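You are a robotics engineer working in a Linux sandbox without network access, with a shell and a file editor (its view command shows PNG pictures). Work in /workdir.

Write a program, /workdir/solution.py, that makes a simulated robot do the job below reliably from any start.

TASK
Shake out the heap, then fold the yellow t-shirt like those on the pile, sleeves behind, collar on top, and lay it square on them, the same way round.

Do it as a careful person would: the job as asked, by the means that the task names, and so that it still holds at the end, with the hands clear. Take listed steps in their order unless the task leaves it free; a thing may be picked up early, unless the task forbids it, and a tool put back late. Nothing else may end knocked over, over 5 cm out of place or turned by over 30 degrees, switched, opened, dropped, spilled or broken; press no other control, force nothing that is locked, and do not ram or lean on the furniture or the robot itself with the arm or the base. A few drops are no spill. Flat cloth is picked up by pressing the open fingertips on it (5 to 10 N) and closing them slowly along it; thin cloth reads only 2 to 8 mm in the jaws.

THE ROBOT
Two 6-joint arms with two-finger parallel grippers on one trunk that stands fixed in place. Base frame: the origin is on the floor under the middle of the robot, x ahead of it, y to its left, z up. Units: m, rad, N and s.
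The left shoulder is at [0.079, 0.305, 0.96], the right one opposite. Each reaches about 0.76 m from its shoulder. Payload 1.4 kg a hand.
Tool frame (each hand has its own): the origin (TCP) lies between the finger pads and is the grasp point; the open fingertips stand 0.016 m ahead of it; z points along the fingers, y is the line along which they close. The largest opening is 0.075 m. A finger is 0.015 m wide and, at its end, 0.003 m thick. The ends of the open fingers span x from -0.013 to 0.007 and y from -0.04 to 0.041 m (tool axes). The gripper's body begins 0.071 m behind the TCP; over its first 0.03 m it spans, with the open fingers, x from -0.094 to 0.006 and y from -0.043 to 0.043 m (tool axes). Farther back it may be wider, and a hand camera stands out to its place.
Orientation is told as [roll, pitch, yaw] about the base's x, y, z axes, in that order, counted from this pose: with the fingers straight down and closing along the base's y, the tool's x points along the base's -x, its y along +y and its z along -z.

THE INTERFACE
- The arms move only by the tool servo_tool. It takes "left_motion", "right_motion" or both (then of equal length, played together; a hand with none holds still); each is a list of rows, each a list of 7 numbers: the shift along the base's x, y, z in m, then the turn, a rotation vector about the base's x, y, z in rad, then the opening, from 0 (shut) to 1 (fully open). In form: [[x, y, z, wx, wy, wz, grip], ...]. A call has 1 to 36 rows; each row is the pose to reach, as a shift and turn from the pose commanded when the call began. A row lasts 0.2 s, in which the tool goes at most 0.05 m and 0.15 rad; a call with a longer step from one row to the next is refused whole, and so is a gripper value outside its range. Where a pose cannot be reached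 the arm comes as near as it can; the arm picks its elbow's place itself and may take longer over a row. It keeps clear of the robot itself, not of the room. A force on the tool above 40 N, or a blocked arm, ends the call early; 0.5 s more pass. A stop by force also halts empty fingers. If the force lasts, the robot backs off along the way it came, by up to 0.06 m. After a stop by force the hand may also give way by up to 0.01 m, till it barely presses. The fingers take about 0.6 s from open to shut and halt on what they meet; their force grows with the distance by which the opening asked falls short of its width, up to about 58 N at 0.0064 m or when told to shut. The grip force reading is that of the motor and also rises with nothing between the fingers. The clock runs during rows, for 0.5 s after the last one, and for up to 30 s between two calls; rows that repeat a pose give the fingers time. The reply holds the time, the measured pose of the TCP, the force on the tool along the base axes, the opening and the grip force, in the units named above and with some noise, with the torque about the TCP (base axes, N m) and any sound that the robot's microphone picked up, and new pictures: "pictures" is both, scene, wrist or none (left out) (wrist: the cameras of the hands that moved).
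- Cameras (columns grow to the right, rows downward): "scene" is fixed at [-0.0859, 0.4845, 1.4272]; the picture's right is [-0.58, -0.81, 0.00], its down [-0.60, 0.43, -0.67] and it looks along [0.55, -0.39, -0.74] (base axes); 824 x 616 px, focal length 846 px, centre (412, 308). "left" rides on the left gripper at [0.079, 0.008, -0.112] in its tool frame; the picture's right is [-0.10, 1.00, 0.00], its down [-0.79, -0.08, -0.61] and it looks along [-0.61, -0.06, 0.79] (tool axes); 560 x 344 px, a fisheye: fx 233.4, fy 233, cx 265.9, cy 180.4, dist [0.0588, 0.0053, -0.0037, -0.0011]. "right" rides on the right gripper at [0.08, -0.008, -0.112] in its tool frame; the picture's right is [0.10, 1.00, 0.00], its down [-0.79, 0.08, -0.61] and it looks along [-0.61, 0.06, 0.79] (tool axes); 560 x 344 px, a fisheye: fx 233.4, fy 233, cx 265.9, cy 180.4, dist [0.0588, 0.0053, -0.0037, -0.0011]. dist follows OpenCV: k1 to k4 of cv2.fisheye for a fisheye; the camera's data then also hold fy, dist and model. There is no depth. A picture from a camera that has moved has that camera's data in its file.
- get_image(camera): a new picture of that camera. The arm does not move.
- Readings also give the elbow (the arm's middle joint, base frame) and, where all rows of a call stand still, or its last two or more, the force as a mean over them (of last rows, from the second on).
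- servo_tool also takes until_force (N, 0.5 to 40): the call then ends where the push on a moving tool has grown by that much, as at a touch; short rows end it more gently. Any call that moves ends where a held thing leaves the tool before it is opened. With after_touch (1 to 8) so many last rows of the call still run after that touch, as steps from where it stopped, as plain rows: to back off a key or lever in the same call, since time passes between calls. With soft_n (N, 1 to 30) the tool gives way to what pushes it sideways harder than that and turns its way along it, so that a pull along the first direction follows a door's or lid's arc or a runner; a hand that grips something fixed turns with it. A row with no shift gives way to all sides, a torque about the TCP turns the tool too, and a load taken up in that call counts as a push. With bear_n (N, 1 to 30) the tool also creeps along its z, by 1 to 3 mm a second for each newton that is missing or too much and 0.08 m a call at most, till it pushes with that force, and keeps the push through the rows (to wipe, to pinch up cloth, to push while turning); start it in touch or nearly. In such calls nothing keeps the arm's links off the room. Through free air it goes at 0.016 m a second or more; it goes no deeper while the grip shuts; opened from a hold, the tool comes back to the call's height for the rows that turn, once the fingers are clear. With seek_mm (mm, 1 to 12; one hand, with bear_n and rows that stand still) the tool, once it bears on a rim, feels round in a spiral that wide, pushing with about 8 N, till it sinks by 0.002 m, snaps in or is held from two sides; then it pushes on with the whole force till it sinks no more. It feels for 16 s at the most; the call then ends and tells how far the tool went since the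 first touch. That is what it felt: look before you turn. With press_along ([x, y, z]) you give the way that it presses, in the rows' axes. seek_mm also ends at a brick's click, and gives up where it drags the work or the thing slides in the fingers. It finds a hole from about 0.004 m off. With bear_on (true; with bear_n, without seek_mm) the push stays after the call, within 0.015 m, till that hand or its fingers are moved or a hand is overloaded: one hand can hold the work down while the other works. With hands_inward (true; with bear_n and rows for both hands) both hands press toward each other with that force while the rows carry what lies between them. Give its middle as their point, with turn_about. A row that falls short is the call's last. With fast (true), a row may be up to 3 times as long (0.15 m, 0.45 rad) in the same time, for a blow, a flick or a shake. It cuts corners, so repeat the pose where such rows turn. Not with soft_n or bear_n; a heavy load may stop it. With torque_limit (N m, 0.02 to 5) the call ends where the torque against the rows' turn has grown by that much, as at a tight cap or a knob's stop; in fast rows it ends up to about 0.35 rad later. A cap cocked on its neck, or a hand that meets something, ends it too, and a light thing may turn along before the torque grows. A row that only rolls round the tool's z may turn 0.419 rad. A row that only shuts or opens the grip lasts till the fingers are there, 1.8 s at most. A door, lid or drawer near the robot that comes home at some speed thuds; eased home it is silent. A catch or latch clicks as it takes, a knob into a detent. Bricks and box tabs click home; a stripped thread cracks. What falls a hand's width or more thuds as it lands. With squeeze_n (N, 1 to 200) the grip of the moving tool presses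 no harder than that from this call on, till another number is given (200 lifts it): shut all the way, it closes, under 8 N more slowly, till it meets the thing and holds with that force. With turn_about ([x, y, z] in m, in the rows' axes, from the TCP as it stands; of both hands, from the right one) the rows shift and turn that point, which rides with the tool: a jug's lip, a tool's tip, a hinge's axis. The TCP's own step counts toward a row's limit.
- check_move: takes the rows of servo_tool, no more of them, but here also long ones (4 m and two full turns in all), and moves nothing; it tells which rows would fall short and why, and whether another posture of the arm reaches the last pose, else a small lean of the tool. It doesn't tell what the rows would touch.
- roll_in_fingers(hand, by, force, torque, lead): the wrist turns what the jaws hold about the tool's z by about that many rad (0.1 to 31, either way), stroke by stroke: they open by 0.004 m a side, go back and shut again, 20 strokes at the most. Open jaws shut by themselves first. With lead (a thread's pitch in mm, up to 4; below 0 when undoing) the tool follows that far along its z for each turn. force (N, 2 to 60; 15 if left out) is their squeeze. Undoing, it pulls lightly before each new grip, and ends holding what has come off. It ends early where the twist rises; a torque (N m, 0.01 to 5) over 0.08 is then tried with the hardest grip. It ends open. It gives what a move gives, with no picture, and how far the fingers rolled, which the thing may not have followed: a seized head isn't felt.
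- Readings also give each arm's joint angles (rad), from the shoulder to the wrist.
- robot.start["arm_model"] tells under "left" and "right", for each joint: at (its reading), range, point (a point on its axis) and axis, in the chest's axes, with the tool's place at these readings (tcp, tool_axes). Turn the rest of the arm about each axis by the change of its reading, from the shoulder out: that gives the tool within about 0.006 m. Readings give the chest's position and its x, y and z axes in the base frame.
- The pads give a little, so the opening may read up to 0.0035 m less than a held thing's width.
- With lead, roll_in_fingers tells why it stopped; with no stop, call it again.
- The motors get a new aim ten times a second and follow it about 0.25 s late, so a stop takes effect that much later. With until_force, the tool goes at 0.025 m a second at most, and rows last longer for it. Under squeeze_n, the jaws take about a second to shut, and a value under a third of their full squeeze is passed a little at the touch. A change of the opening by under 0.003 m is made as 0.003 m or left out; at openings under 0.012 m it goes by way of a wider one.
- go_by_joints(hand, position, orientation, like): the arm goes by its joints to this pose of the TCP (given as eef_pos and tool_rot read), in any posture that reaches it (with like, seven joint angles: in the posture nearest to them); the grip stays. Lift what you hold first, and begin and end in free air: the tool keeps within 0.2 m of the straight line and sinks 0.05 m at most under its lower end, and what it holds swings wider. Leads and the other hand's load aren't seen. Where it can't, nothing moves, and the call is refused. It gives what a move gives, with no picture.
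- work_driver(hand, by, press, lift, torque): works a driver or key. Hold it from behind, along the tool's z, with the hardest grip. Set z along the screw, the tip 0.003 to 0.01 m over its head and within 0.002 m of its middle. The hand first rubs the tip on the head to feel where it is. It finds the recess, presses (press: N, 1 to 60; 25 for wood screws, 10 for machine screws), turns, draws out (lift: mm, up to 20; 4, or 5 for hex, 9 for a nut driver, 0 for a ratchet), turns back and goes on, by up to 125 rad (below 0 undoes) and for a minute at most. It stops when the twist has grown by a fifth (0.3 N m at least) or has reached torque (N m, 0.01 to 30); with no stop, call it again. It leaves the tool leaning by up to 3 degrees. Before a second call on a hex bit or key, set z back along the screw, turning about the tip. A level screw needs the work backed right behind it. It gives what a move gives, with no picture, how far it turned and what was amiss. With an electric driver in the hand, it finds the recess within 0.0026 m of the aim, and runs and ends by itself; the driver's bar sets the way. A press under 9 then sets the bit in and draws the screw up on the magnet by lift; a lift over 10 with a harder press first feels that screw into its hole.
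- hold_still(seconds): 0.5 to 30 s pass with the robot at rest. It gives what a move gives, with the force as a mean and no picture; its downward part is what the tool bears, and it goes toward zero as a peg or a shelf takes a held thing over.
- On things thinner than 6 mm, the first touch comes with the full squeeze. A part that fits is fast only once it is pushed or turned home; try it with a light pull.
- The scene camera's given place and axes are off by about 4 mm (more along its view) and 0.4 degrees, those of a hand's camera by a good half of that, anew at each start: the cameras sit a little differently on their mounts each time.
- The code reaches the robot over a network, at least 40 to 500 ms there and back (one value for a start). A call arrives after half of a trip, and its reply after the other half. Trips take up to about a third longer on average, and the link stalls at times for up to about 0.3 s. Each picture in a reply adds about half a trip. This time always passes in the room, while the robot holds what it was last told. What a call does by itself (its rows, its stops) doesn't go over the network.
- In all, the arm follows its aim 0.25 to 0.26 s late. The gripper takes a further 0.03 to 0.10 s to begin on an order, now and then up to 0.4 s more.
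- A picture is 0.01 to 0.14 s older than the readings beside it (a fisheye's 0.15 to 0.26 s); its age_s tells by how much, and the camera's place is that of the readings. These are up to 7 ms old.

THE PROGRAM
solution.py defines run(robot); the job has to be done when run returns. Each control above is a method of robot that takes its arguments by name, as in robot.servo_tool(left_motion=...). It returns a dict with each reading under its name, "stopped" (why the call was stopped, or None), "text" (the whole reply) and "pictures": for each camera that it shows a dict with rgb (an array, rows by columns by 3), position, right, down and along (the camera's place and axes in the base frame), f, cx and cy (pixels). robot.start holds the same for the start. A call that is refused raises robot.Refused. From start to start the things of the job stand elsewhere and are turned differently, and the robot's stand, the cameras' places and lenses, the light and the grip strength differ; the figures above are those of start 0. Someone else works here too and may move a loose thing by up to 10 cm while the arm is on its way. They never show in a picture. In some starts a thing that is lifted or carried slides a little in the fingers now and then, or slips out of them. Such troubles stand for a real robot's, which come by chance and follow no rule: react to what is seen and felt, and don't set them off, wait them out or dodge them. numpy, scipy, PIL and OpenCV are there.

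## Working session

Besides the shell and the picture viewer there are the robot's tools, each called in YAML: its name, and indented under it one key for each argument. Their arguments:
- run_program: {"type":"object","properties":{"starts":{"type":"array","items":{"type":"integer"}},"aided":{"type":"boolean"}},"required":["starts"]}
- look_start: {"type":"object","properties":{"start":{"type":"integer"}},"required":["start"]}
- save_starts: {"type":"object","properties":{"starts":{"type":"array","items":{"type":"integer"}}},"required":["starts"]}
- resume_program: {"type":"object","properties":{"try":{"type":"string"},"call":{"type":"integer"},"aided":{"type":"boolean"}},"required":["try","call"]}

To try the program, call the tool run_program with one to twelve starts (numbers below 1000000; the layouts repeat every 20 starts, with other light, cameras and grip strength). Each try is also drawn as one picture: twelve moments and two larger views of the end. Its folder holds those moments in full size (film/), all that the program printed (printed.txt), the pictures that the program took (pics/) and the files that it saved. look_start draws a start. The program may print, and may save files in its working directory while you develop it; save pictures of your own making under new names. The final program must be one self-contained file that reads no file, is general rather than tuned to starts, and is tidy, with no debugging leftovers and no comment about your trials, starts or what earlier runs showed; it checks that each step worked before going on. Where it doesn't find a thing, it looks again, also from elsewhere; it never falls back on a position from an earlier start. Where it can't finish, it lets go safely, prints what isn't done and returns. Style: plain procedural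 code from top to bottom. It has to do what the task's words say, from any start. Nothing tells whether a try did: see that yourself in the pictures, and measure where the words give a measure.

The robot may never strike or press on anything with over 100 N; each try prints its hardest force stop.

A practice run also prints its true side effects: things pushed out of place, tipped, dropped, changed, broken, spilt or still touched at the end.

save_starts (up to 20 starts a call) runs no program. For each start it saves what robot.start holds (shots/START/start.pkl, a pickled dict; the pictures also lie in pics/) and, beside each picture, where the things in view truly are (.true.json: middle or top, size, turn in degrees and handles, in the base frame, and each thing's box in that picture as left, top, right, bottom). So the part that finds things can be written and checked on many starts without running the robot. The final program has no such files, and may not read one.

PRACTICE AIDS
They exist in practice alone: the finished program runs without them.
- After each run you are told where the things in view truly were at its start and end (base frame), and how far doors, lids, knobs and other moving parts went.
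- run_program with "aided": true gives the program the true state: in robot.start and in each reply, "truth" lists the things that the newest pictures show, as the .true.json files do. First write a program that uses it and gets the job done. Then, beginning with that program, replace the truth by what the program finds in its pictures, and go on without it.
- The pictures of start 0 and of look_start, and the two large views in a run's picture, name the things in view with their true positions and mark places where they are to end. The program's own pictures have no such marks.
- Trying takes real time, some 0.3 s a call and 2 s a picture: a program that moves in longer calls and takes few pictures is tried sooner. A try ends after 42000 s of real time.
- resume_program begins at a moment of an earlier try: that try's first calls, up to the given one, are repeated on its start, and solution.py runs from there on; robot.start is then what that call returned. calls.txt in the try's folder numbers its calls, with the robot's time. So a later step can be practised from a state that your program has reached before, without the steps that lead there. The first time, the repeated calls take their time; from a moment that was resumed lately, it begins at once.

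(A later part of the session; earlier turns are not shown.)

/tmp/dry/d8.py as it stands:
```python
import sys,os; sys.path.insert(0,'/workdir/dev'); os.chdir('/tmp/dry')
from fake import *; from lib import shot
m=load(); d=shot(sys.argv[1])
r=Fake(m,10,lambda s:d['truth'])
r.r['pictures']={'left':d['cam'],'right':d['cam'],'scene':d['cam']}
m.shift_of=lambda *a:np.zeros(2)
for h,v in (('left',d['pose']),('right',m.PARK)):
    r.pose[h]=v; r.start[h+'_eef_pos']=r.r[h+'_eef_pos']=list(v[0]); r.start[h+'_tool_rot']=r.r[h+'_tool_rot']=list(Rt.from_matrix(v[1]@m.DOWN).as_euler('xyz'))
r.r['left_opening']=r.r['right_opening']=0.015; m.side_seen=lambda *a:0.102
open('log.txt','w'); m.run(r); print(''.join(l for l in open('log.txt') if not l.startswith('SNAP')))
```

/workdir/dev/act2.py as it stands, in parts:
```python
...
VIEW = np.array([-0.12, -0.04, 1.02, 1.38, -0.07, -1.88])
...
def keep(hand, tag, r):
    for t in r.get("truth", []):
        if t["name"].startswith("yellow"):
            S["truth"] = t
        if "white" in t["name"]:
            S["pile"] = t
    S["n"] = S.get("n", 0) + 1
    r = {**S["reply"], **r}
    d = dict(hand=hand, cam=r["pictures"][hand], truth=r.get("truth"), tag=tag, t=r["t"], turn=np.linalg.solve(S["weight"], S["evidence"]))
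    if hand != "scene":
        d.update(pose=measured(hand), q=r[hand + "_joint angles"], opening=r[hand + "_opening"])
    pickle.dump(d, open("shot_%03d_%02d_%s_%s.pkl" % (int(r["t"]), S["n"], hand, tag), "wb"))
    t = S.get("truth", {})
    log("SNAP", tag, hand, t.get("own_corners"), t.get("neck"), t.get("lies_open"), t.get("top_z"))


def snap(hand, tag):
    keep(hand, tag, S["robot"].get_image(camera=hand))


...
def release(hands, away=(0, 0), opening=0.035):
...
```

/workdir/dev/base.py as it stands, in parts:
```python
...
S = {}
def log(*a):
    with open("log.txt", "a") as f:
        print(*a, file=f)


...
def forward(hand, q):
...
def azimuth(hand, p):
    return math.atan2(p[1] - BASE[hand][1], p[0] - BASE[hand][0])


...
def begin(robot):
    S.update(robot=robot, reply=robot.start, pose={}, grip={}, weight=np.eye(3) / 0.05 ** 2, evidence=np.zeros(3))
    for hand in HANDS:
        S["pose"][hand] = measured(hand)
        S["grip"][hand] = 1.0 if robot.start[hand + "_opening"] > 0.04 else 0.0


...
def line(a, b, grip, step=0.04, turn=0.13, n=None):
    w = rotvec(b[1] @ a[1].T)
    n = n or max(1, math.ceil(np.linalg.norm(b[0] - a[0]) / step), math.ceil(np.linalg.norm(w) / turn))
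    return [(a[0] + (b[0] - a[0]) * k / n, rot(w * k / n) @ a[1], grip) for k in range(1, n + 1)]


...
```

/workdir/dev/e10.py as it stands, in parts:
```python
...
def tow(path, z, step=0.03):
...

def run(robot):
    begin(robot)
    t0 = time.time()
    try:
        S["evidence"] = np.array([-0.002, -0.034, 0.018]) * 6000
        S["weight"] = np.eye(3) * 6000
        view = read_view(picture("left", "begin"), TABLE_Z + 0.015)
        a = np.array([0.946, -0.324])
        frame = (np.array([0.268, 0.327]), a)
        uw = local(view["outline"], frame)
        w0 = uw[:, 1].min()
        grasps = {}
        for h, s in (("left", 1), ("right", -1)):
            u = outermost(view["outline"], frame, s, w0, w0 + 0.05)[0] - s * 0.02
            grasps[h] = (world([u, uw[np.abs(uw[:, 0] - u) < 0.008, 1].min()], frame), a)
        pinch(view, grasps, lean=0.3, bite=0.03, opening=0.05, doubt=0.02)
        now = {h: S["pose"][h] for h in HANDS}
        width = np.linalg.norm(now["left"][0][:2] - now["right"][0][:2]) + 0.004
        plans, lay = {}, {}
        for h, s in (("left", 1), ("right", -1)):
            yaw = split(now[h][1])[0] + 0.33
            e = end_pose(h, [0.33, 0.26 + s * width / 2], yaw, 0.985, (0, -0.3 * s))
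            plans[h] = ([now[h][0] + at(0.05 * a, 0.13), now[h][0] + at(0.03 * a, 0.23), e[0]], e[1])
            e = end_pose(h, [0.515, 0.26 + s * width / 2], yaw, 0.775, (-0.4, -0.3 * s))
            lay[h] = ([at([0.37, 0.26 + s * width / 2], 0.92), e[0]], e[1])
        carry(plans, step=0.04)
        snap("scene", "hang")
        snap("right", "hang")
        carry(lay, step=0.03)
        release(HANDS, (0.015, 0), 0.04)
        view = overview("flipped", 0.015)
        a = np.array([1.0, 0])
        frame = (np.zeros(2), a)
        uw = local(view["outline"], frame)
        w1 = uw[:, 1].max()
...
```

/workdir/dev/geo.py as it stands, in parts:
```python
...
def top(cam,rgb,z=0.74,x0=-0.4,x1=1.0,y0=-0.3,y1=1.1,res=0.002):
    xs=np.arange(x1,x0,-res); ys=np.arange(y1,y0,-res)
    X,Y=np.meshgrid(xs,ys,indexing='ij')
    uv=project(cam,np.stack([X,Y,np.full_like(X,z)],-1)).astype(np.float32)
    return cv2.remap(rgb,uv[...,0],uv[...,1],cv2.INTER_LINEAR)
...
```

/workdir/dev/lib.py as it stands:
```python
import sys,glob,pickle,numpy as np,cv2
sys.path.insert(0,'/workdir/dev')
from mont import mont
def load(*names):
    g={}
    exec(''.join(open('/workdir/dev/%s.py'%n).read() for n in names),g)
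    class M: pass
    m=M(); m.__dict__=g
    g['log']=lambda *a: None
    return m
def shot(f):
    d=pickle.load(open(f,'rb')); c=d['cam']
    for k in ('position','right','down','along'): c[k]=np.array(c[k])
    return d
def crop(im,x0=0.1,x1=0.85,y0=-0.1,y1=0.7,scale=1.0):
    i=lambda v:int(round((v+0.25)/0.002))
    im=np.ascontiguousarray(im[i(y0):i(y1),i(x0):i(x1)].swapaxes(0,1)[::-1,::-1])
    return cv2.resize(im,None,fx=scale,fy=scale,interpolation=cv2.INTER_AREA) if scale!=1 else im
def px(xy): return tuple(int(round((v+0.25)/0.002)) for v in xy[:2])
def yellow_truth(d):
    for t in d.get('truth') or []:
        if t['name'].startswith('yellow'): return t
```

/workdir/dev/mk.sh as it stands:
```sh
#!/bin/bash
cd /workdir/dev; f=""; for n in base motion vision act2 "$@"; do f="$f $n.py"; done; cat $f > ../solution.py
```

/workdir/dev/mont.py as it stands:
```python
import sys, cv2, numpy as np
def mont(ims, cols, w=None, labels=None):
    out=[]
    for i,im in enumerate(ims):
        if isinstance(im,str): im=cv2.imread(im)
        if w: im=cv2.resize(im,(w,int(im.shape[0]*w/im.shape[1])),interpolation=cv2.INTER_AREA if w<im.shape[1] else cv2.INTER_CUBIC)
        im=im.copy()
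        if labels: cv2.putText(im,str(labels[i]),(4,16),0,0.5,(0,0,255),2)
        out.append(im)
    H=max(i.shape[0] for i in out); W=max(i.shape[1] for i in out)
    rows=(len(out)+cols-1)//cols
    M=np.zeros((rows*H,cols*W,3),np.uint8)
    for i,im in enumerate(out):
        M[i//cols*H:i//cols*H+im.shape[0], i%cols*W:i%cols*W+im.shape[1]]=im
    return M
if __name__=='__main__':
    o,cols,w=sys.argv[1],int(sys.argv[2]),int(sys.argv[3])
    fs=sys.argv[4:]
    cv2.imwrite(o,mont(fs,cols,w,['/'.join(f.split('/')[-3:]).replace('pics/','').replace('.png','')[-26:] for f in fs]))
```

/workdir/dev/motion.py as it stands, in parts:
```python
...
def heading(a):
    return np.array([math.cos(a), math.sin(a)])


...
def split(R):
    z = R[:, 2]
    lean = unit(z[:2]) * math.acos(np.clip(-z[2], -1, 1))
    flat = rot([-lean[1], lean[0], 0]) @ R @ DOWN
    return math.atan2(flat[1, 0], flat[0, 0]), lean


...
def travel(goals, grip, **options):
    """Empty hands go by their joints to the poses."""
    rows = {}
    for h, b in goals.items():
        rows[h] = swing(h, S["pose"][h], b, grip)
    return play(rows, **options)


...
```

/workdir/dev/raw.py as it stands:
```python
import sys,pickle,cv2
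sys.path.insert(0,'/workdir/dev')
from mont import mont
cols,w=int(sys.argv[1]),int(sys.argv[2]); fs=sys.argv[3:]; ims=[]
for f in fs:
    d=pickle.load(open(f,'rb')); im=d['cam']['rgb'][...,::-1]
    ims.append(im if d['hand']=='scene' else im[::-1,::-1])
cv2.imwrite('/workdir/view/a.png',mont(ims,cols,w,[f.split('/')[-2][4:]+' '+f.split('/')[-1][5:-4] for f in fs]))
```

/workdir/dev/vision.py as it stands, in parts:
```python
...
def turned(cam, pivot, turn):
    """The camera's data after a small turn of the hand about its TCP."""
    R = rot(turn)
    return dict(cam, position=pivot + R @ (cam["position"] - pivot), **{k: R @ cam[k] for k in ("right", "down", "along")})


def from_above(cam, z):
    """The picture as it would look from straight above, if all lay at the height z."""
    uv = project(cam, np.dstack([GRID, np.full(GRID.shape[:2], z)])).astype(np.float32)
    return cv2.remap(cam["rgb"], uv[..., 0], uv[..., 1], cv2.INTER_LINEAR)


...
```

resume_program:
  try: "013_start10"
  call: 170
  aided: true

```text
start 10: the program ran to its end; ended at 342 s after 24 calls; force stops 0; side effects: none; picture: runs/014_start10/film.png
truly, at the start (base frame, m): yellow t-shirt middle [0.326, 0.348, 0.767], its own corners (two of the hem, then the upper outer ends) [[0.378, 0.322, 0.742], [0.368, 0.405, 0.742], [0.347, 0.444, 0.741], [0.355, 0.261, 0.741]], the middle of its top edge [0.234, 0.397, 0.749], 20% lying open; folded white t-shirt middle [0.048, 0.572, 0.771], turned -40.0 degrees; folded blue t-shirt middle [0.05, 0.586, 0.75], turned -42.0 degrees
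truly, at the end (base frame, m): yellow t-shirt middle [0.202, 0.744, 0.754], its own corners (two of the hem, then the upper outer ends) [[0.242, 0.854, 0.745], [0.303, 0.703, 0.75], [0.204, 0.775, 0.766], [0.187, 0.798, 0.756]], the middle of its top edge [0.311, 0.814, 0.742], 30% lying open; folded white t-shirt middle [0.048, 0.572, 0.771], turned -40.0 degrees; folded blue t-shirt middle [0.05, 0.586, 0.75], turned -42.0 degrees
738
```

```bash
cd /workdir; R=$(ls -d runs/* | tail -1); echo $R; grep -v "SNAP \(hover\|shut\|over\)" $R/log.txt | cut -c1-190; python3 dev/raw.py 3 470 $(ls $R/shot_* | grep -E "begin|shut|hang|flipped|towed|pile")
```

```text
runs/014_start10
SNAP begin left [[0.644, 0.185, 0.746], [0.644, 0.214, 0.747], [0.512, 0.22, 0.747], [0.528, 0.191, 0.757]] [0.65, 0.182, 0.742] 0.26 0.788
PINCH left (array([0.492, 0.345]), array([ 0.946, -0.324])) (1.2408233138105877, array([-0.097, -0.284]))
PINCH right (array([0.434, 0.197]), array([ 0.946, -0.324])) (1.2408233138105875, array([0.211, 0.615]))
  t=297.6 (5.3s real) left to [0.495 0.34  0.819] err [ 0.003 -0.     0.002] [ 0.007 -0.     0.003] F [-0.4, 0.1, 1.6] open 0.0502 0.1   
  t=297.6 (5.3s real) right to [0.437 0.19  0.817] err [ 0.    -0.001  0.004] [-0.002  0.004 -0.013] F [0.0, 0.6, 2.2] open 0.0505 0.1   
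shift left [-0.    -0.004] [-0.003 -0.034  0.018]
shift right [-0.    -0.012] [-0.003 -0.034  0.018]
  t=302.7 (93.4s real) left to [0.518 0.328 0.767] err [ 0.001 -0.01  -0.003] [-0.047 -0.012  0.003] F [0.5, 2.2, 8.3] open 0.0065 26.1   
  t=302.7 (93.4s real) right to [0.461 0.171 0.765] err [ 0.009  0.017 -0.002] [ 0.042 -0.031  0.009] F [-7.1, -5.9, 7.8] open 0.0068 27.1   
  t=306.5 (95.8s real) left to [0.33  0.332 0.985] err [-0.001  0.005 -0.01 ] [ 0.026  0.027 -0.012] F [4.7, 1.8, 1.3] open 0.0061 23.5   
  t=306.5 (95.8s real) right to [0.33  0.188 0.985] err [-0.007 -0.007 -0.013] [-0.037  0.019 -0.01 ] F [3.2, 7.8, 2.6] open 0.0065 25.1   
SNAP hang scene [[0.354, 0.196, 0.77], [0.35, 0.334, 0.783], [0.32, 0.236, 0.881], [0.345, 0.207, 0.862]] [0.329, 0.252, 0.754] 0.11 0.976
SNAP hang right [[0.339, 0.195, 0.769], [0.333, 0.338, 0.783], [0.315, 0.237, 0.881], [0.339, 0.207, 0.861]] [0.311, 0.252, 0.755] 0.09 0.976
  t=309.7 (66.0s real) left to [0.515 0.332 0.775] err [-0.004 -0.     0.002] [-0.004  0.01   0.002] F [3.3, 0.8, -0.1] open 0.0061 23.8   
  t=309.7 (66.0s real) right to [0.515 0.188 0.775] err [ 0.001 -0.001  0.003] [-0.006  0.001 -0.012] F [-6.5, -6.0, 2.8] open 0.0065 24.9   
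  t=311.8 (43.3s real) left to [0.532 0.337 0.88 ] err [ 0.005  0.001 -0.005] [ 0.018 -0.013 -0.001] F [-2.1, -0.8, -2.5] open 0.0403 0.1   
  t=311.8 (43.3s real) right to [0.527 0.169 0.874] err [-0.001 -0.    -0.006] [-0.005 -0.012  0.013] F [4.6, 4.7, -2.7] open 0.0395 0.0   
  t=314.6 (4.7s real) right to [ 0.5  -0.14  0.97] err [0.003 0.001 0.002] [0.009 0.    0.002] F [11.0, 4.7, 3.3] open 0.0072 0.1   
  t=314.6 (4.7s real) left to [0.407 0.204 1.251] err [-0.    -0.001  0.004] [-0.011 -0.002 -0.005] F [-1.7, 1.2, -6.4] open 0.0084 0.1   
SNAP flipped left [[0.381, 0.186, 0.745], [0.389, 0.342, 0.746], [0.444, 0.239, 0.769], [0.453, 0.212, 0.758]] [0.332, 0.247, 0.742] 0.29 0.787
PINCH left (array([0.556, 0.27 ]), array([-1., -0.])) (-1.5707963267948952, array([ 0., -0.]))
  t=321.0 (10.2s real) left to [0.551 0.273 0.816] err [-0.003  0.001  0.   ] [-0.01  -0.001  0.011] F [-8.3, 0.9, 0.7] open 0.0502 0.1   
shift left [-0.     0.002] [-0.003 -0.034  0.018]
  t=326.4 (99.9s real) left to [0.527 0.275 0.764] err [ 0.006  0.002 -0.008] [ 0.018 -0.029 -0.014] F [5.9, -1.5, 7.6] open 0.0042 25.4   
  t=334.6 (206.6s real) left to [0.209 0.75  0.768] err [-0.005  0.001 -0.007] [ 0.032 -0.032 -0.004] F [0.1, -3.6, 2.5] open 0.0038 24.1   
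  t=335.9 (27.3s real) left to [0.144 0.687 0.768] err [-0.003  0.    -0.006] [ 0.034 -0.028 -0.002] F [1.3, 6.5, -2.3] open 0.0038 23.4   
SNAP towed left [[0.241, 0.854, 0.745], [0.303, 0.703, 0.751], [0.203, 0.774, 0.765], [0.186, 0.798, 0.756]] [0.311, 0.814, 0.742] 0.29 0.786
  t=338.2 (27.0s real) left to [0.134 0.679 0.867] err [-0.002 -0.003 -0.003] [-0.006  0.016  0.012] F [1.1, -0.1, -2.2] open 0.0399 0.0   
  t=342.1 (7.8s real) left to [0.078 0.679 1.104] err [ 0.001 -0.     0.001] [-0.001 -0.006  0.002] F [3.2, 5.2, 3.9] open 0.0087 0.0   
SNAP pile left [[0.242, 0.854, 0.745], [0.303, 0.703, 0.75], [0.204, 0.775, 0.766], [0.187, 0.798, 0.756]] [0.311, 0.814, 0.742] 0.3 0.787
```

View /workdir/view/a.png

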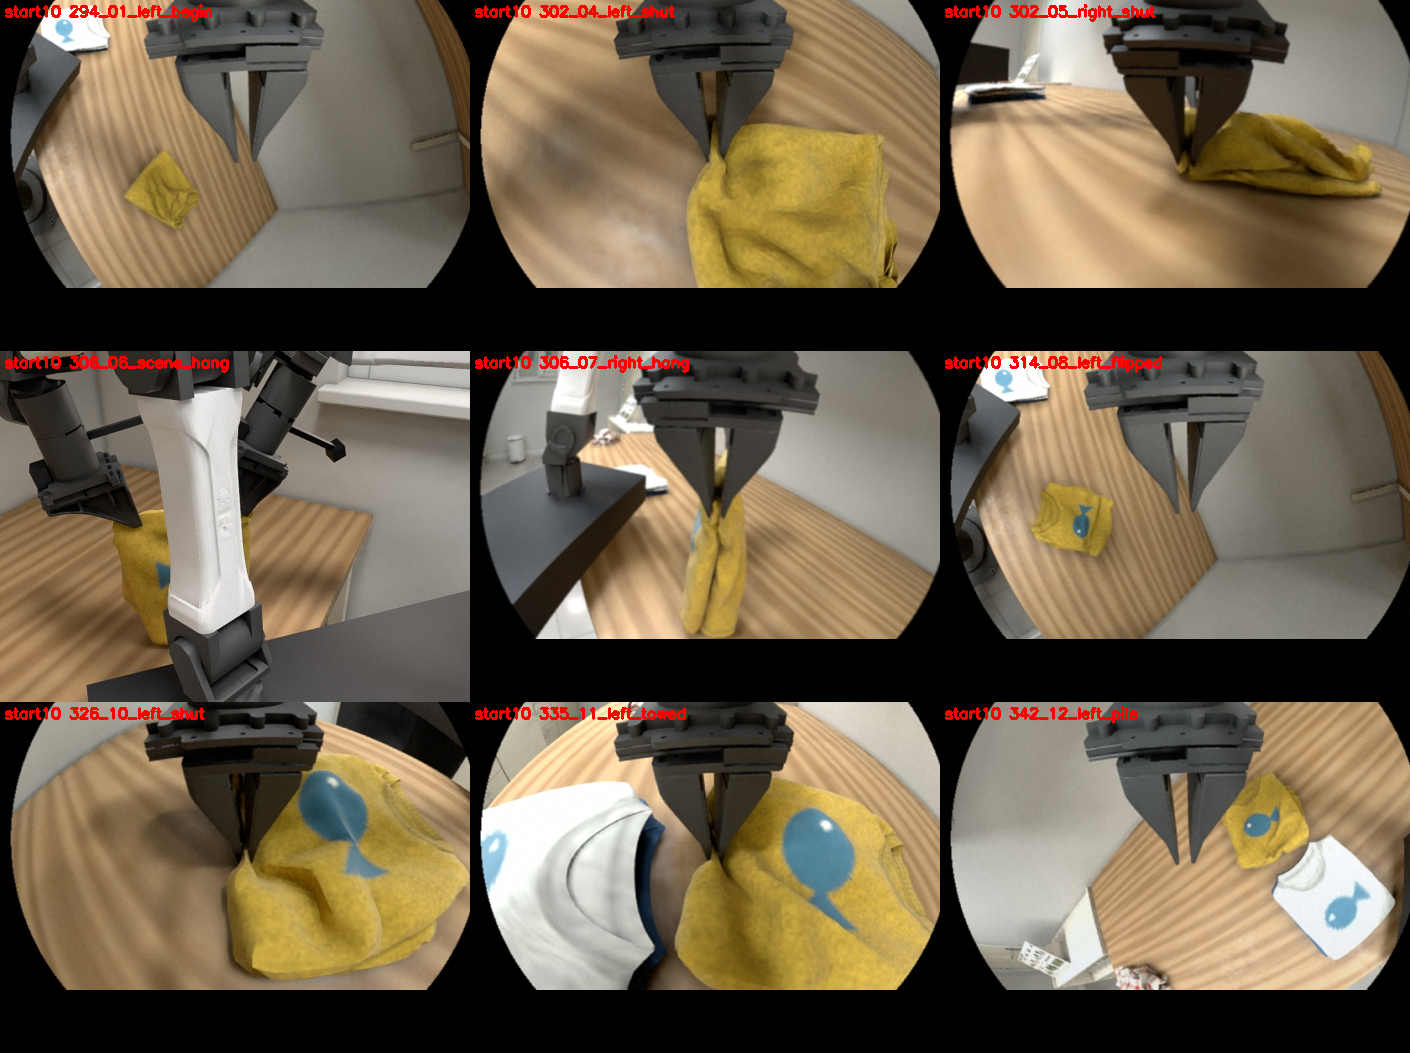

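```bash
cd /workdir; cat > dev/pack.py <<'E'
import sys; sys.path.insert(0,'/workdir/dev')
from lib import *
import geo
m=load('base','motion','vision')
ims=[]; fs=sys.argv[3:]; H=float(sys.argv[2])
for f in fs:
    d=shot(f); t=yellow_truth(d); c=np.array(t['centre']); r=0.001*H/0.2
    cam=d['cam']
    if 'turn' in d and abs(d['q'][0]+0.12)<0.05 and abs(d['q'][5]+1.88)<0.05: cam=m.turned(cam,d['pose'][0],d['turn'])
    im=np.ascontiguousarray(geo.top(cam,cam['rgb'],c[2]+0.005,c[0]-H,c[0]+H,c[1]-H,c[1]+H,r)[...,::-1])
    P=lambda q:(int((c[1]+H-q[1])/r),int((c[0]+H-q[0])/r))
    for i,k in enumerate(t['own_corners']+[t['neck']]): cv2.circle(im,P(k),2,(0,0,255),-1); cv2.putText(im,'0123N'[i],P(k),0,0.4,(255,0,0),1)
    for u in d['truth']:
        if 'white' in u['name']:
            a=np.radians(u['yaw']); Q=[np.array(u['centre'][:2])+sx*0.0945*m.heading(a)+sy*0.1145*m.heading(a+np.pi/2) for sx,sy in ((1,1),(1,-1),(-1,-1),(-1,1))]
            cv2.polylines(im,[np.int32([P(q) for q in Q])],True,(0,200,0),1)
    cv2.polylines(im,[np.int32([P(q) for q in t['corners']])],True,(255,0,255),1)
    cv2.line(im,(10,390),(10+int(0.1/r),390),(255,255,255),2); cv2.putText(im,'top %.3f'%t['top_z'],(250,390),0,0.5,(255,255,255),1)
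    ims.append(im)
cv2.imwrite('/workdir/view/a.png',mont(ims,int(sys.argv[1]),None,[f.split('/')[-2][4:]+' '+f.split('/')[-1][5:-4] for f in fs]))
E
R=runs/014_start10; python3 dev/pack.py 3 0.2 $R/shot_*begin* $R/shot_*flipped* $R/shot_*pile*; tail -4 $R/calls.txt
```

```text
191 336.0 s get_image
192 338.2 s servo_tool
193 342.1 s servo_tool
194 342.3 s get_image
```

View /workdir/view/a.png

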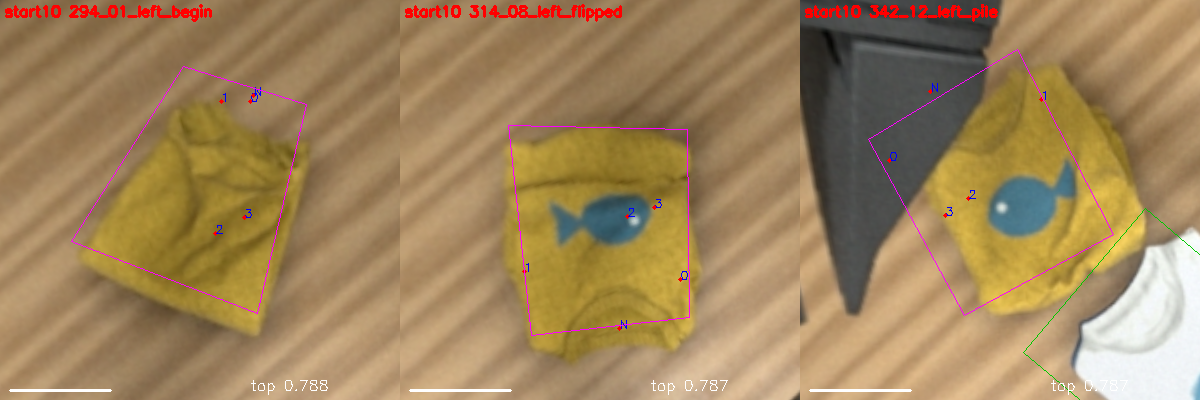

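```bash
cd /workdir; python3 - <<'E'
s=open('dev/e10.py').read()
i=s.index("def run(")
open('dev/tow.py','w').write(s[:i])
open('dev/e11.py','w').write('''
def run(robot):
    begin(robot)
    t0 = time.time()
    try:
        c, d = np.array([0.048, 0.572]), heading(math.radians(50))
        p, R = S["pose"]["left"]
        S["grip"]["left"] = 0
        start = (p + 0.016 * R[:, 2])[:2]
        end = c - 0.1 * d
        s = np.linspace(0, 1, 26)
        path = start + s[:, None] * (end - start)
        way = s[1:] * np.linalg.norm(end - start)
        z = np.interp(way, [0, 0.02, 0.05, 0.1, 0.17, 0.3], [0.76, 0.81, 0.825, 0.82, 0.8, 0.795])
        tow(path[:10], z[:9], 0.02)
        snap("left", "mid")
        tow(path[9:], z[9:], 0.02)
        snap("left", "towed")
        release(["left"], -0.005 * d, 0.04)
        travel({"left": forward("left", VIEW + [azimuth("left", c) + 0.12, 0, 0, 0, 0, 0])}, 0.1)
        snap("left", "pile")
    except Exception as e:
        import traceback
        log(traceback.format_exc())
        print(repr(e))
    print(round(time.time() - t0))
''')
E
dev/mk.sh tow e11; python3 /tmp/dry/d8.py $PWD/runs/014_start10/shot_*towed.pkl | cut -c1-150 | tail -32; rm -f /tmp/dry/*.pkl; python3 - <<'E'
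import sys; sys.path.insert(0,'/workdir/dev')
from lib import *
m=load('base')
for q in ([-0.12,-0.04,1.02,1.38,-0.07,-1.88],[1.6,-0.04,1.02,1.38,-0.07,-1.88]):
    p,R=m.forward('left',np.array(q)); print(p,p+R@[0.079,0.008,-0.112])
E
```

```text
0
  t=2.3 (0.0s real) left to [0.085 0.619 0.837] err [0. 0. 0.] [-0.  0.  0.] F [-0.2, 0.0, -0.3] open 0.015 0.1   
  t=4.8 (0.0s real) left to [-0.016  0.495  0.813] err [0. 0. 0.] [ 0. -0.  0.] F [-0.2, 0.0, -0.3] open 0.015 0.1   
  t=6.9 (0.0s real) left to [-0.019  0.492  0.918] err [0. 0. 0.] [-0.  0. -0.] F [-0.2, 0.0, -0.3] open 0.015 0.1   
  t=9.8 (0.0s real) left to [0.098 0.658 1.251] err [0. 0. 0.] [-0.  0.  0.] F [-0.2, 0.0, -0.3] open 0.015 0.1   

[0.407 0.204 1.251] [0.328 0.144 1.346]
[0.103 0.657 1.251] [0.175 0.589 1.346]
```

resume_program:
  try: "014_start10"
  call: 191
  aided: true

```text
start 10: the program ran to its end; ended at 347 s after 7 calls; force stops 0; side effects: none; picture: runs/015_start10/film.png
truly, at the start (base frame, m): yellow t-shirt middle [0.326, 0.348, 0.767], its own corners (two of the hem, then the upper outer ends) [[0.378, 0.322, 0.742], [0.368, 0.405, 0.742], [0.347, 0.444, 0.741], [0.355, 0.261, 0.741]], the middle of its top edge [0.234, 0.397, 0.749], 20% lying open; folded white t-shirt middle [0.048, 0.572, 0.771], turned -40.0 degrees; folded blue t-shirt middle [0.05, 0.586, 0.75], turned -42.0 degrees
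truly, at the end (base frame, m): yellow t-shirt middle [0.018, 0.574, 0.794], its own corners (two of the hem, then the upper outer ends) [[0.027, 0.694, 0.785], [0.117, 0.584, 0.79], [0.007, 0.605, 0.802], [-0.013, 0.622, 0.791]], the middle of its top edge [0.097, 0.674, 0.783], 29% lying open
149
```

```bash
cd /workdir; R=$(ls -d runs/* | tail -1); echo $R; cut -c1-190 $R/log.txt; python3 dev/pack.py 1 0.2 $R/shot_*pile*; cp view/a.png view/b.png; python3 dev/raw.py 3 470 $R/shot_*; python3 -c "
import cv2,numpy as np
a=cv2.imread('view/a.png');b=cv2.imread('view/b.png');c=np.zeros((400,a.shape[1],3),np.uint8);c[:,:400]=b;cv2.imwrite('view/a.png',np.vstack([a,c]))"
```

```text
runs/015_start10
  t=338.4 (52.1s real) left to [0.085 0.618 0.837] err [-0.001 -0.001  0.001] [-0.001  0.011  0.004] F [0.8, 6.0, -1.8] open 0.0038 23.1   
SNAP mid left [[0.136, 0.794, 0.745], [0.223, 0.656, 0.744], [0.118, 0.716, 0.775], [0.094, 0.728, 0.761]] [0.216, 0.77, 0.742] 0.27 0.843
  t=341.1 (51.6s real) left to [-0.016  0.495  0.813] err [-0.001 -0.001 -0.   ] [-0.001  0.001  0.006] F [-2.8, 4.5, -0.9] open 0.0038 23.7   
SNAP towed left [[0.027, 0.694, 0.785], [0.117, 0.584, 0.79], [0.007, 0.604, 0.802], [-0.013, 0.621, 0.791]] [0.097, 0.674, 0.783] 0.29 0.822
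  t=343.4 (25.1s real) left to [-0.02   0.491  0.918] err [-0.001 -0.001 -0.   ] [-0.001 -0.001  0.002] F [0.6, -0.8, -3.8] open 0.0399 0.0   
  t=346.8 (7.3s real) left to [0.098 0.658 1.251] err [-0.001  0.002  0.   ] [-0.003  0.013  0.   ] F [-0.6, -3.3, -5.4] open 0.0087 0.1   
SNAP pile left [[0.027, 0.694, 0.785], [0.117, 0.584, 0.79], [0.007, 0.605, 0.802], [-0.013, 0.622, 0.791]] [0.097, 0.674, 0.783] 0.29 0.82Traceback (most recent call last):
  File "<string>", line 3, in <module>
    a=cv2.imread('view/a.png');b=cv2.imread('view/b.png');c=np.zeros((400,a.shape[1],3),np.uint8);c[:,:400]=b;cv2.imwrite('view/a.png',np.vstack([a,c]))
                                                                                                  ~^^^^^^^^
ValueError: could not broadcast input array from shape (400,401,3) into shape (400,400,3)
```

View /workdir/view/a.png

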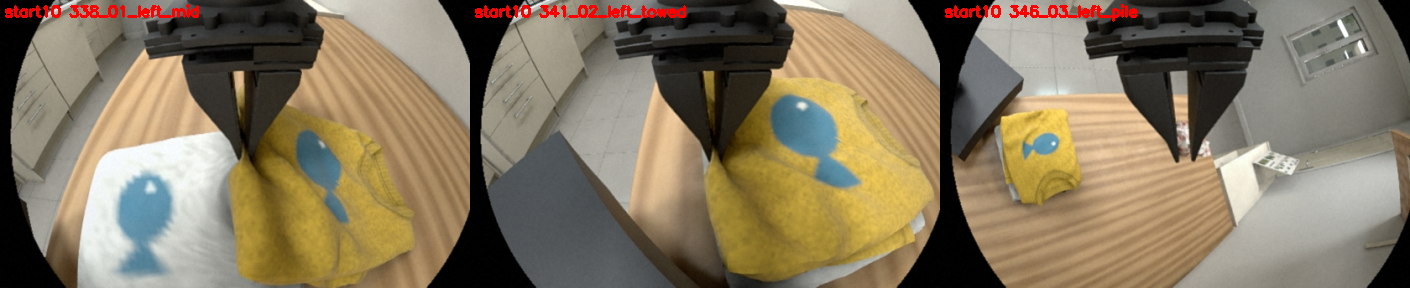

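View /workdir/view/b.png

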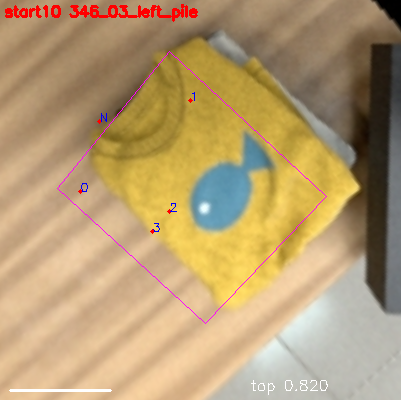

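View /workdir/runs/015_start10/film.png

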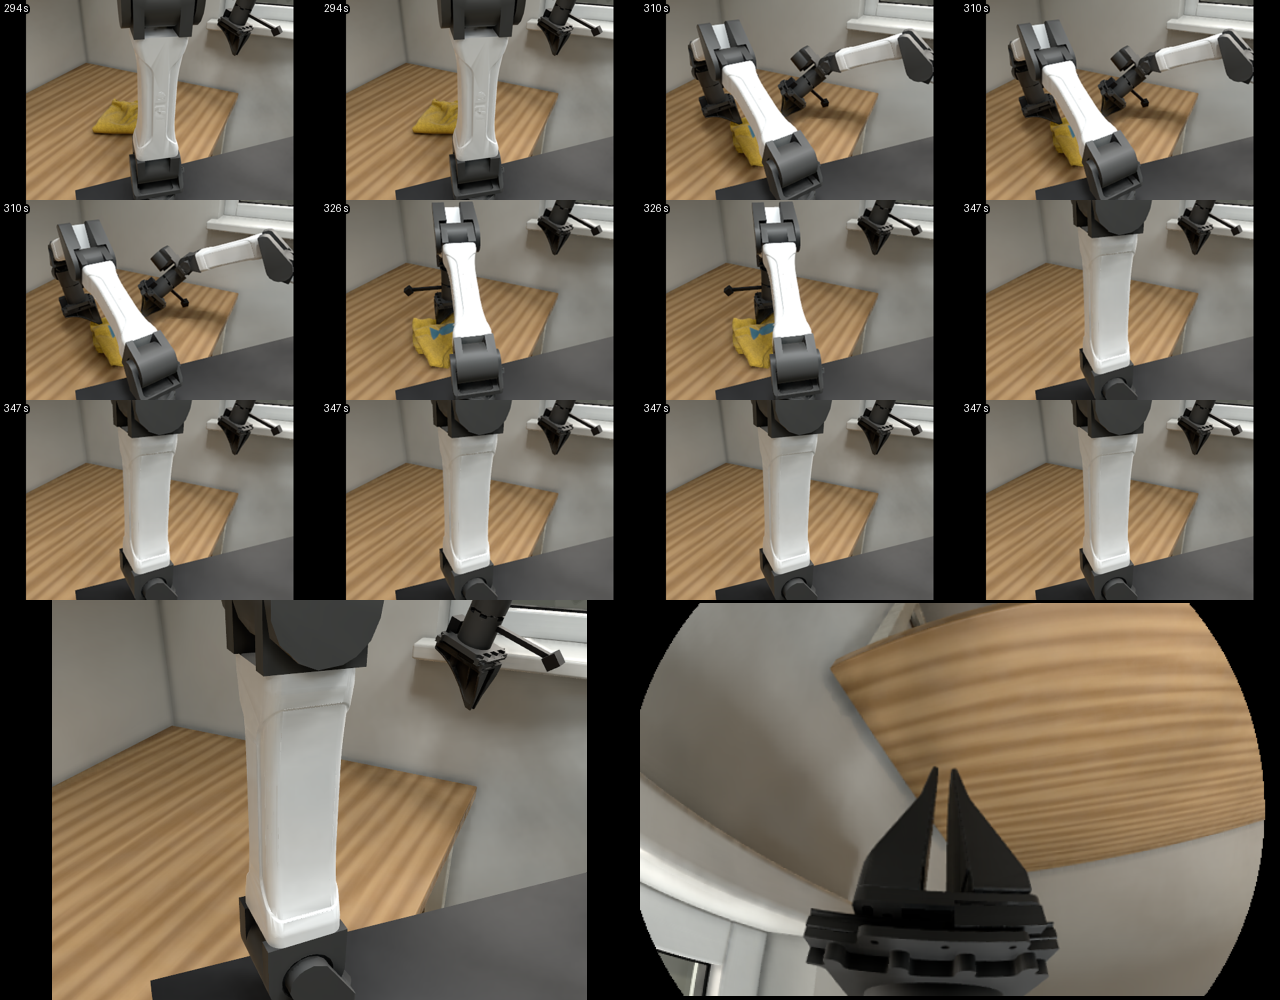

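```bash
cd /workdir; cat > /tmp/a.py <<'E'
import sys; sys.path.insert(0,'/workdir/dev')
from lib import *
import json
m=load('base','motion','vision')
for s in range(20):
    T={}
    for f in glob.glob(f'shots/{s}/pics/*.true.json'):
        for t in json.load(open(f))['things']: T[t['name']]=t
    w=T.get('folded white t-shirt')
    if w:
        c=np.array(w['centre'][:2]); d=m.heading(np.radians(w['yaw']+90)); e=c+0.3*d
        print(s,c,w['yaw']+90,'entry r %.2f'%np.linalg.norm(e-[0.06,0.3]),'end',c-0.1*d,'r %.2f'%np.linalg.norm(c-0.1*d-[0.06,0.3]))
    else: print(s,None)
fs=sorted(glob.glob('runs/007_*/shot_*02_left_cal.pkl'))
ims=[]
for f in fs:
    d=shot(f); top=m.from_above(d['cam'],0.782)
    ims.append(crop(top[...,::-1],-0.2,0.45,0.35,1.0,0.7))
cv2.imwrite('view/a.png',mont(ims,6,None,[f.split('/')[1][4:] for f in fs]))
E
python3 /tmp/a.py
```

```text
0 [0.078 0.584] 47.0 entry r 0.55 end [0.01  0.511] r 0.22
1 [0.046 0.622] 30.0 entry r 0.53 end [-0.041  0.572] r 0.29
2 [0.011 0.572] 43.0 entry r 0.51 end [-0.062  0.504] r 0.24
3 [0.    0.594] 42.0 entry r 0.52 end [-0.074  0.527] r 0.26
4 [0.089 0.601] 68.0 entry r 0.60 end [0.052 0.508] r 0.21
5 None
6 None
7 None
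8 None
9 None
10 [0.048 0.572] 50.0 entry r 0.53 end [-0.016  0.495] r 0.21
11 [0.095 0.602] 46.0 entry r 0.57 end [0.026 0.53 ] r 0.23
12 [-0.026  0.585] 39.0 entry r 0.50 end [-0.104  0.522] r 0.28
13 [0.04  0.641] 37.0 entry r 0.57 end [-0.04   0.581] r 0.30
14 [0.045 0.658] 68.0 entry r 0.64 end [0.008 0.565] r 0.27
15 [0.031 0.655] 63.0 entry r 0.63 end [-0.014  0.566] r 0.28
16 [0.066 0.591] 50.0 entry r 0.56 end [0.002 0.514] r 0.22
17 [0.049 0.563] 67.0 entry r 0.55 end [0.01  0.471] r 0.18
18 [0.032 0.614] 58.0 entry r 0.58 end [-0.021  0.529] r 0.24
19 [0.042 0.565] 15.0 entry r 0.44 end [-0.055  0.539] r 0.27
```

View /workdir/view/a.png

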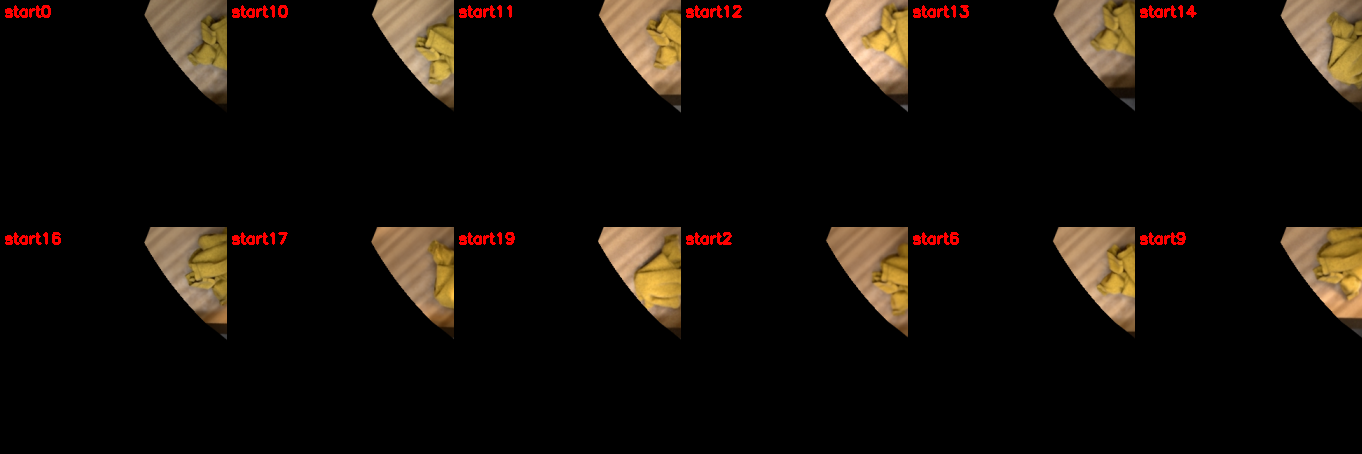

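```bash
cd /workdir; ls; ls -la dev; wc -l dev/*.py; cat dev/mk.sh
```

```text
dev
pics
runs
shots
solution.py
start0
view
total 141812
drwxr-xr-x 2 agent agent     4096 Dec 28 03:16 .
drwxr-xr-x 8 agent agent     4096 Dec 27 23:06 ..
-rw-r--r-- 1 agent agent     5652 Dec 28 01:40 act.py
-rw-r--r-- 1 agent agent     6810 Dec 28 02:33 act2.py
-rw-r--r-- 1 agent agent     5185 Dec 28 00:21 aid.py
-rw-r--r-- 1 agent agent     6714 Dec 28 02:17 base.py
-rw-r--r-- 1 agent agent 18126729 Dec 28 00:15 cal0.pkl
-rw-r--r-- 1 agent agent 18125967 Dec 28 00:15 cal1.pkl
-rw-r--r-- 1 agent agent 18123519 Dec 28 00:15 cal12.pkl
-rw-r--r-- 1 agent agent 18133383 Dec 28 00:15 cal15.pkl
-rw-r--r-- 1 agent agent 18130767 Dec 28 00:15 cal17.pkl
-rw-r--r-- 1 agent agent 18128535 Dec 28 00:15 cal3.pkl
-rw-r--r-- 1 agent agent 18133047 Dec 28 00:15 cal7.pkl
-rw-r--r-- 1 agent agent 18130551 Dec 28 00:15 cal9.pkl
-rw-r--r-- 1 agent agent      812 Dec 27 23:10 e1.py
-rw-r--r-- 1 agent agent     3397 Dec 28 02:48 e10.py
-rw-r--r-- 1 agent agent      941 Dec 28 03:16 e11.py
-rw-r--r-- 1 agent agent     1581 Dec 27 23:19 e2.py
-rw-r--r-- 1 agent agent     1726 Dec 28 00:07 e3.py
-rw-r--r-- 1 agent agent     2427 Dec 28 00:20 e4.py
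-rw-r--r-- 1 agent agent      459 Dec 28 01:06 e5.py
-rw-r--r-- 1 agent agent     2981 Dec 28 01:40 e6.py
-rw-r--r-- 1 agent agent     2447 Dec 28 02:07 e7.py
-rw-r--r-- 1 agent agent     2011 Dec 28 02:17 e8.py
-rw-r--r-- 1 agent agent     1501 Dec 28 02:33 e9.py
-rw-r--r-- 1 agent agent     3966 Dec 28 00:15 edges.py
-rw-r--r-- 1 agent agent      762 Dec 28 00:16 edges2.py
-rw-r--r-- 1 agent agent     1856 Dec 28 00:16 edges3.py
-rw-r--r-- 1 agent agent     2336 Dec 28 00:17 edges4.py
-rw-r--r-- 1 agent agent     1730 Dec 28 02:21 fake.py
-rw-r--r-- 1 agent agent     1305 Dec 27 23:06 geo.py
-rw-r--r-- 1 agent agent      871 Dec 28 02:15 lib.py
-rwxr-xr-x 1 agent agent      121 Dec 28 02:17 mk.sh
-rw-r--r-- 1 agent agent      907 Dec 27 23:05 mont.py
-rw-r--r-- 1 agent agent     6040 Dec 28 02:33 motion.py
-rw-r--r-- 1 agent agent      945 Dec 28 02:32 near.py
-rw-r--r-- 1 agent agent     1342 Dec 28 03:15 pack.py
-rw-r--r-- 1 agent agent      393 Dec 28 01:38 raw.py
-rw-r--r-- 1 agent agent      841 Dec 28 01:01 tops.py
-rw-r--r-- 1 agent agent      817 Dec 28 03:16 tow.py
-rw-r--r-- 1 agent agent     1981 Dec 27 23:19 viewsearch.py
-rw-r--r-- 1 agent agent     5321 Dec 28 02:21 vision.py
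  137 dev/act.py
  164 dev/act2.py
  124 dev/aid.py
  172 dev/base.py
   18 dev/e1.py
   77 dev/e10.py
   26 dev/e11.py
   33 dev/e2.py
   26 dev/e3.py
   68 dev/e4.py
   15 dev/e5.py
   76 dev/e6.py
   56 dev/e7.py
   54 dev/e8.py
   37 dev/e9.py
   75 dev/edges.py
   12 dev/edges2.py
   28 dev/edges3.py
   36 dev/edges4.py
   31 dev/fake.py
   27 dev/geo.py
   22 dev/lib.py
   19 dev/mont.py
  148 dev/motion.py
   17 dev/near.py
   20 dev/pack.py
    8 dev/raw.py
   15 dev/tops.py
   25 dev/tow.py
   37 dev/viewsearch.py
  116 dev/vision.py
 1719 total
#!/bin/bash
cd /workdir/dev; f=""; for n in base motion vision act2 "$@"; do f="$f $n.py"; done; cat $f > ../solution.py
```

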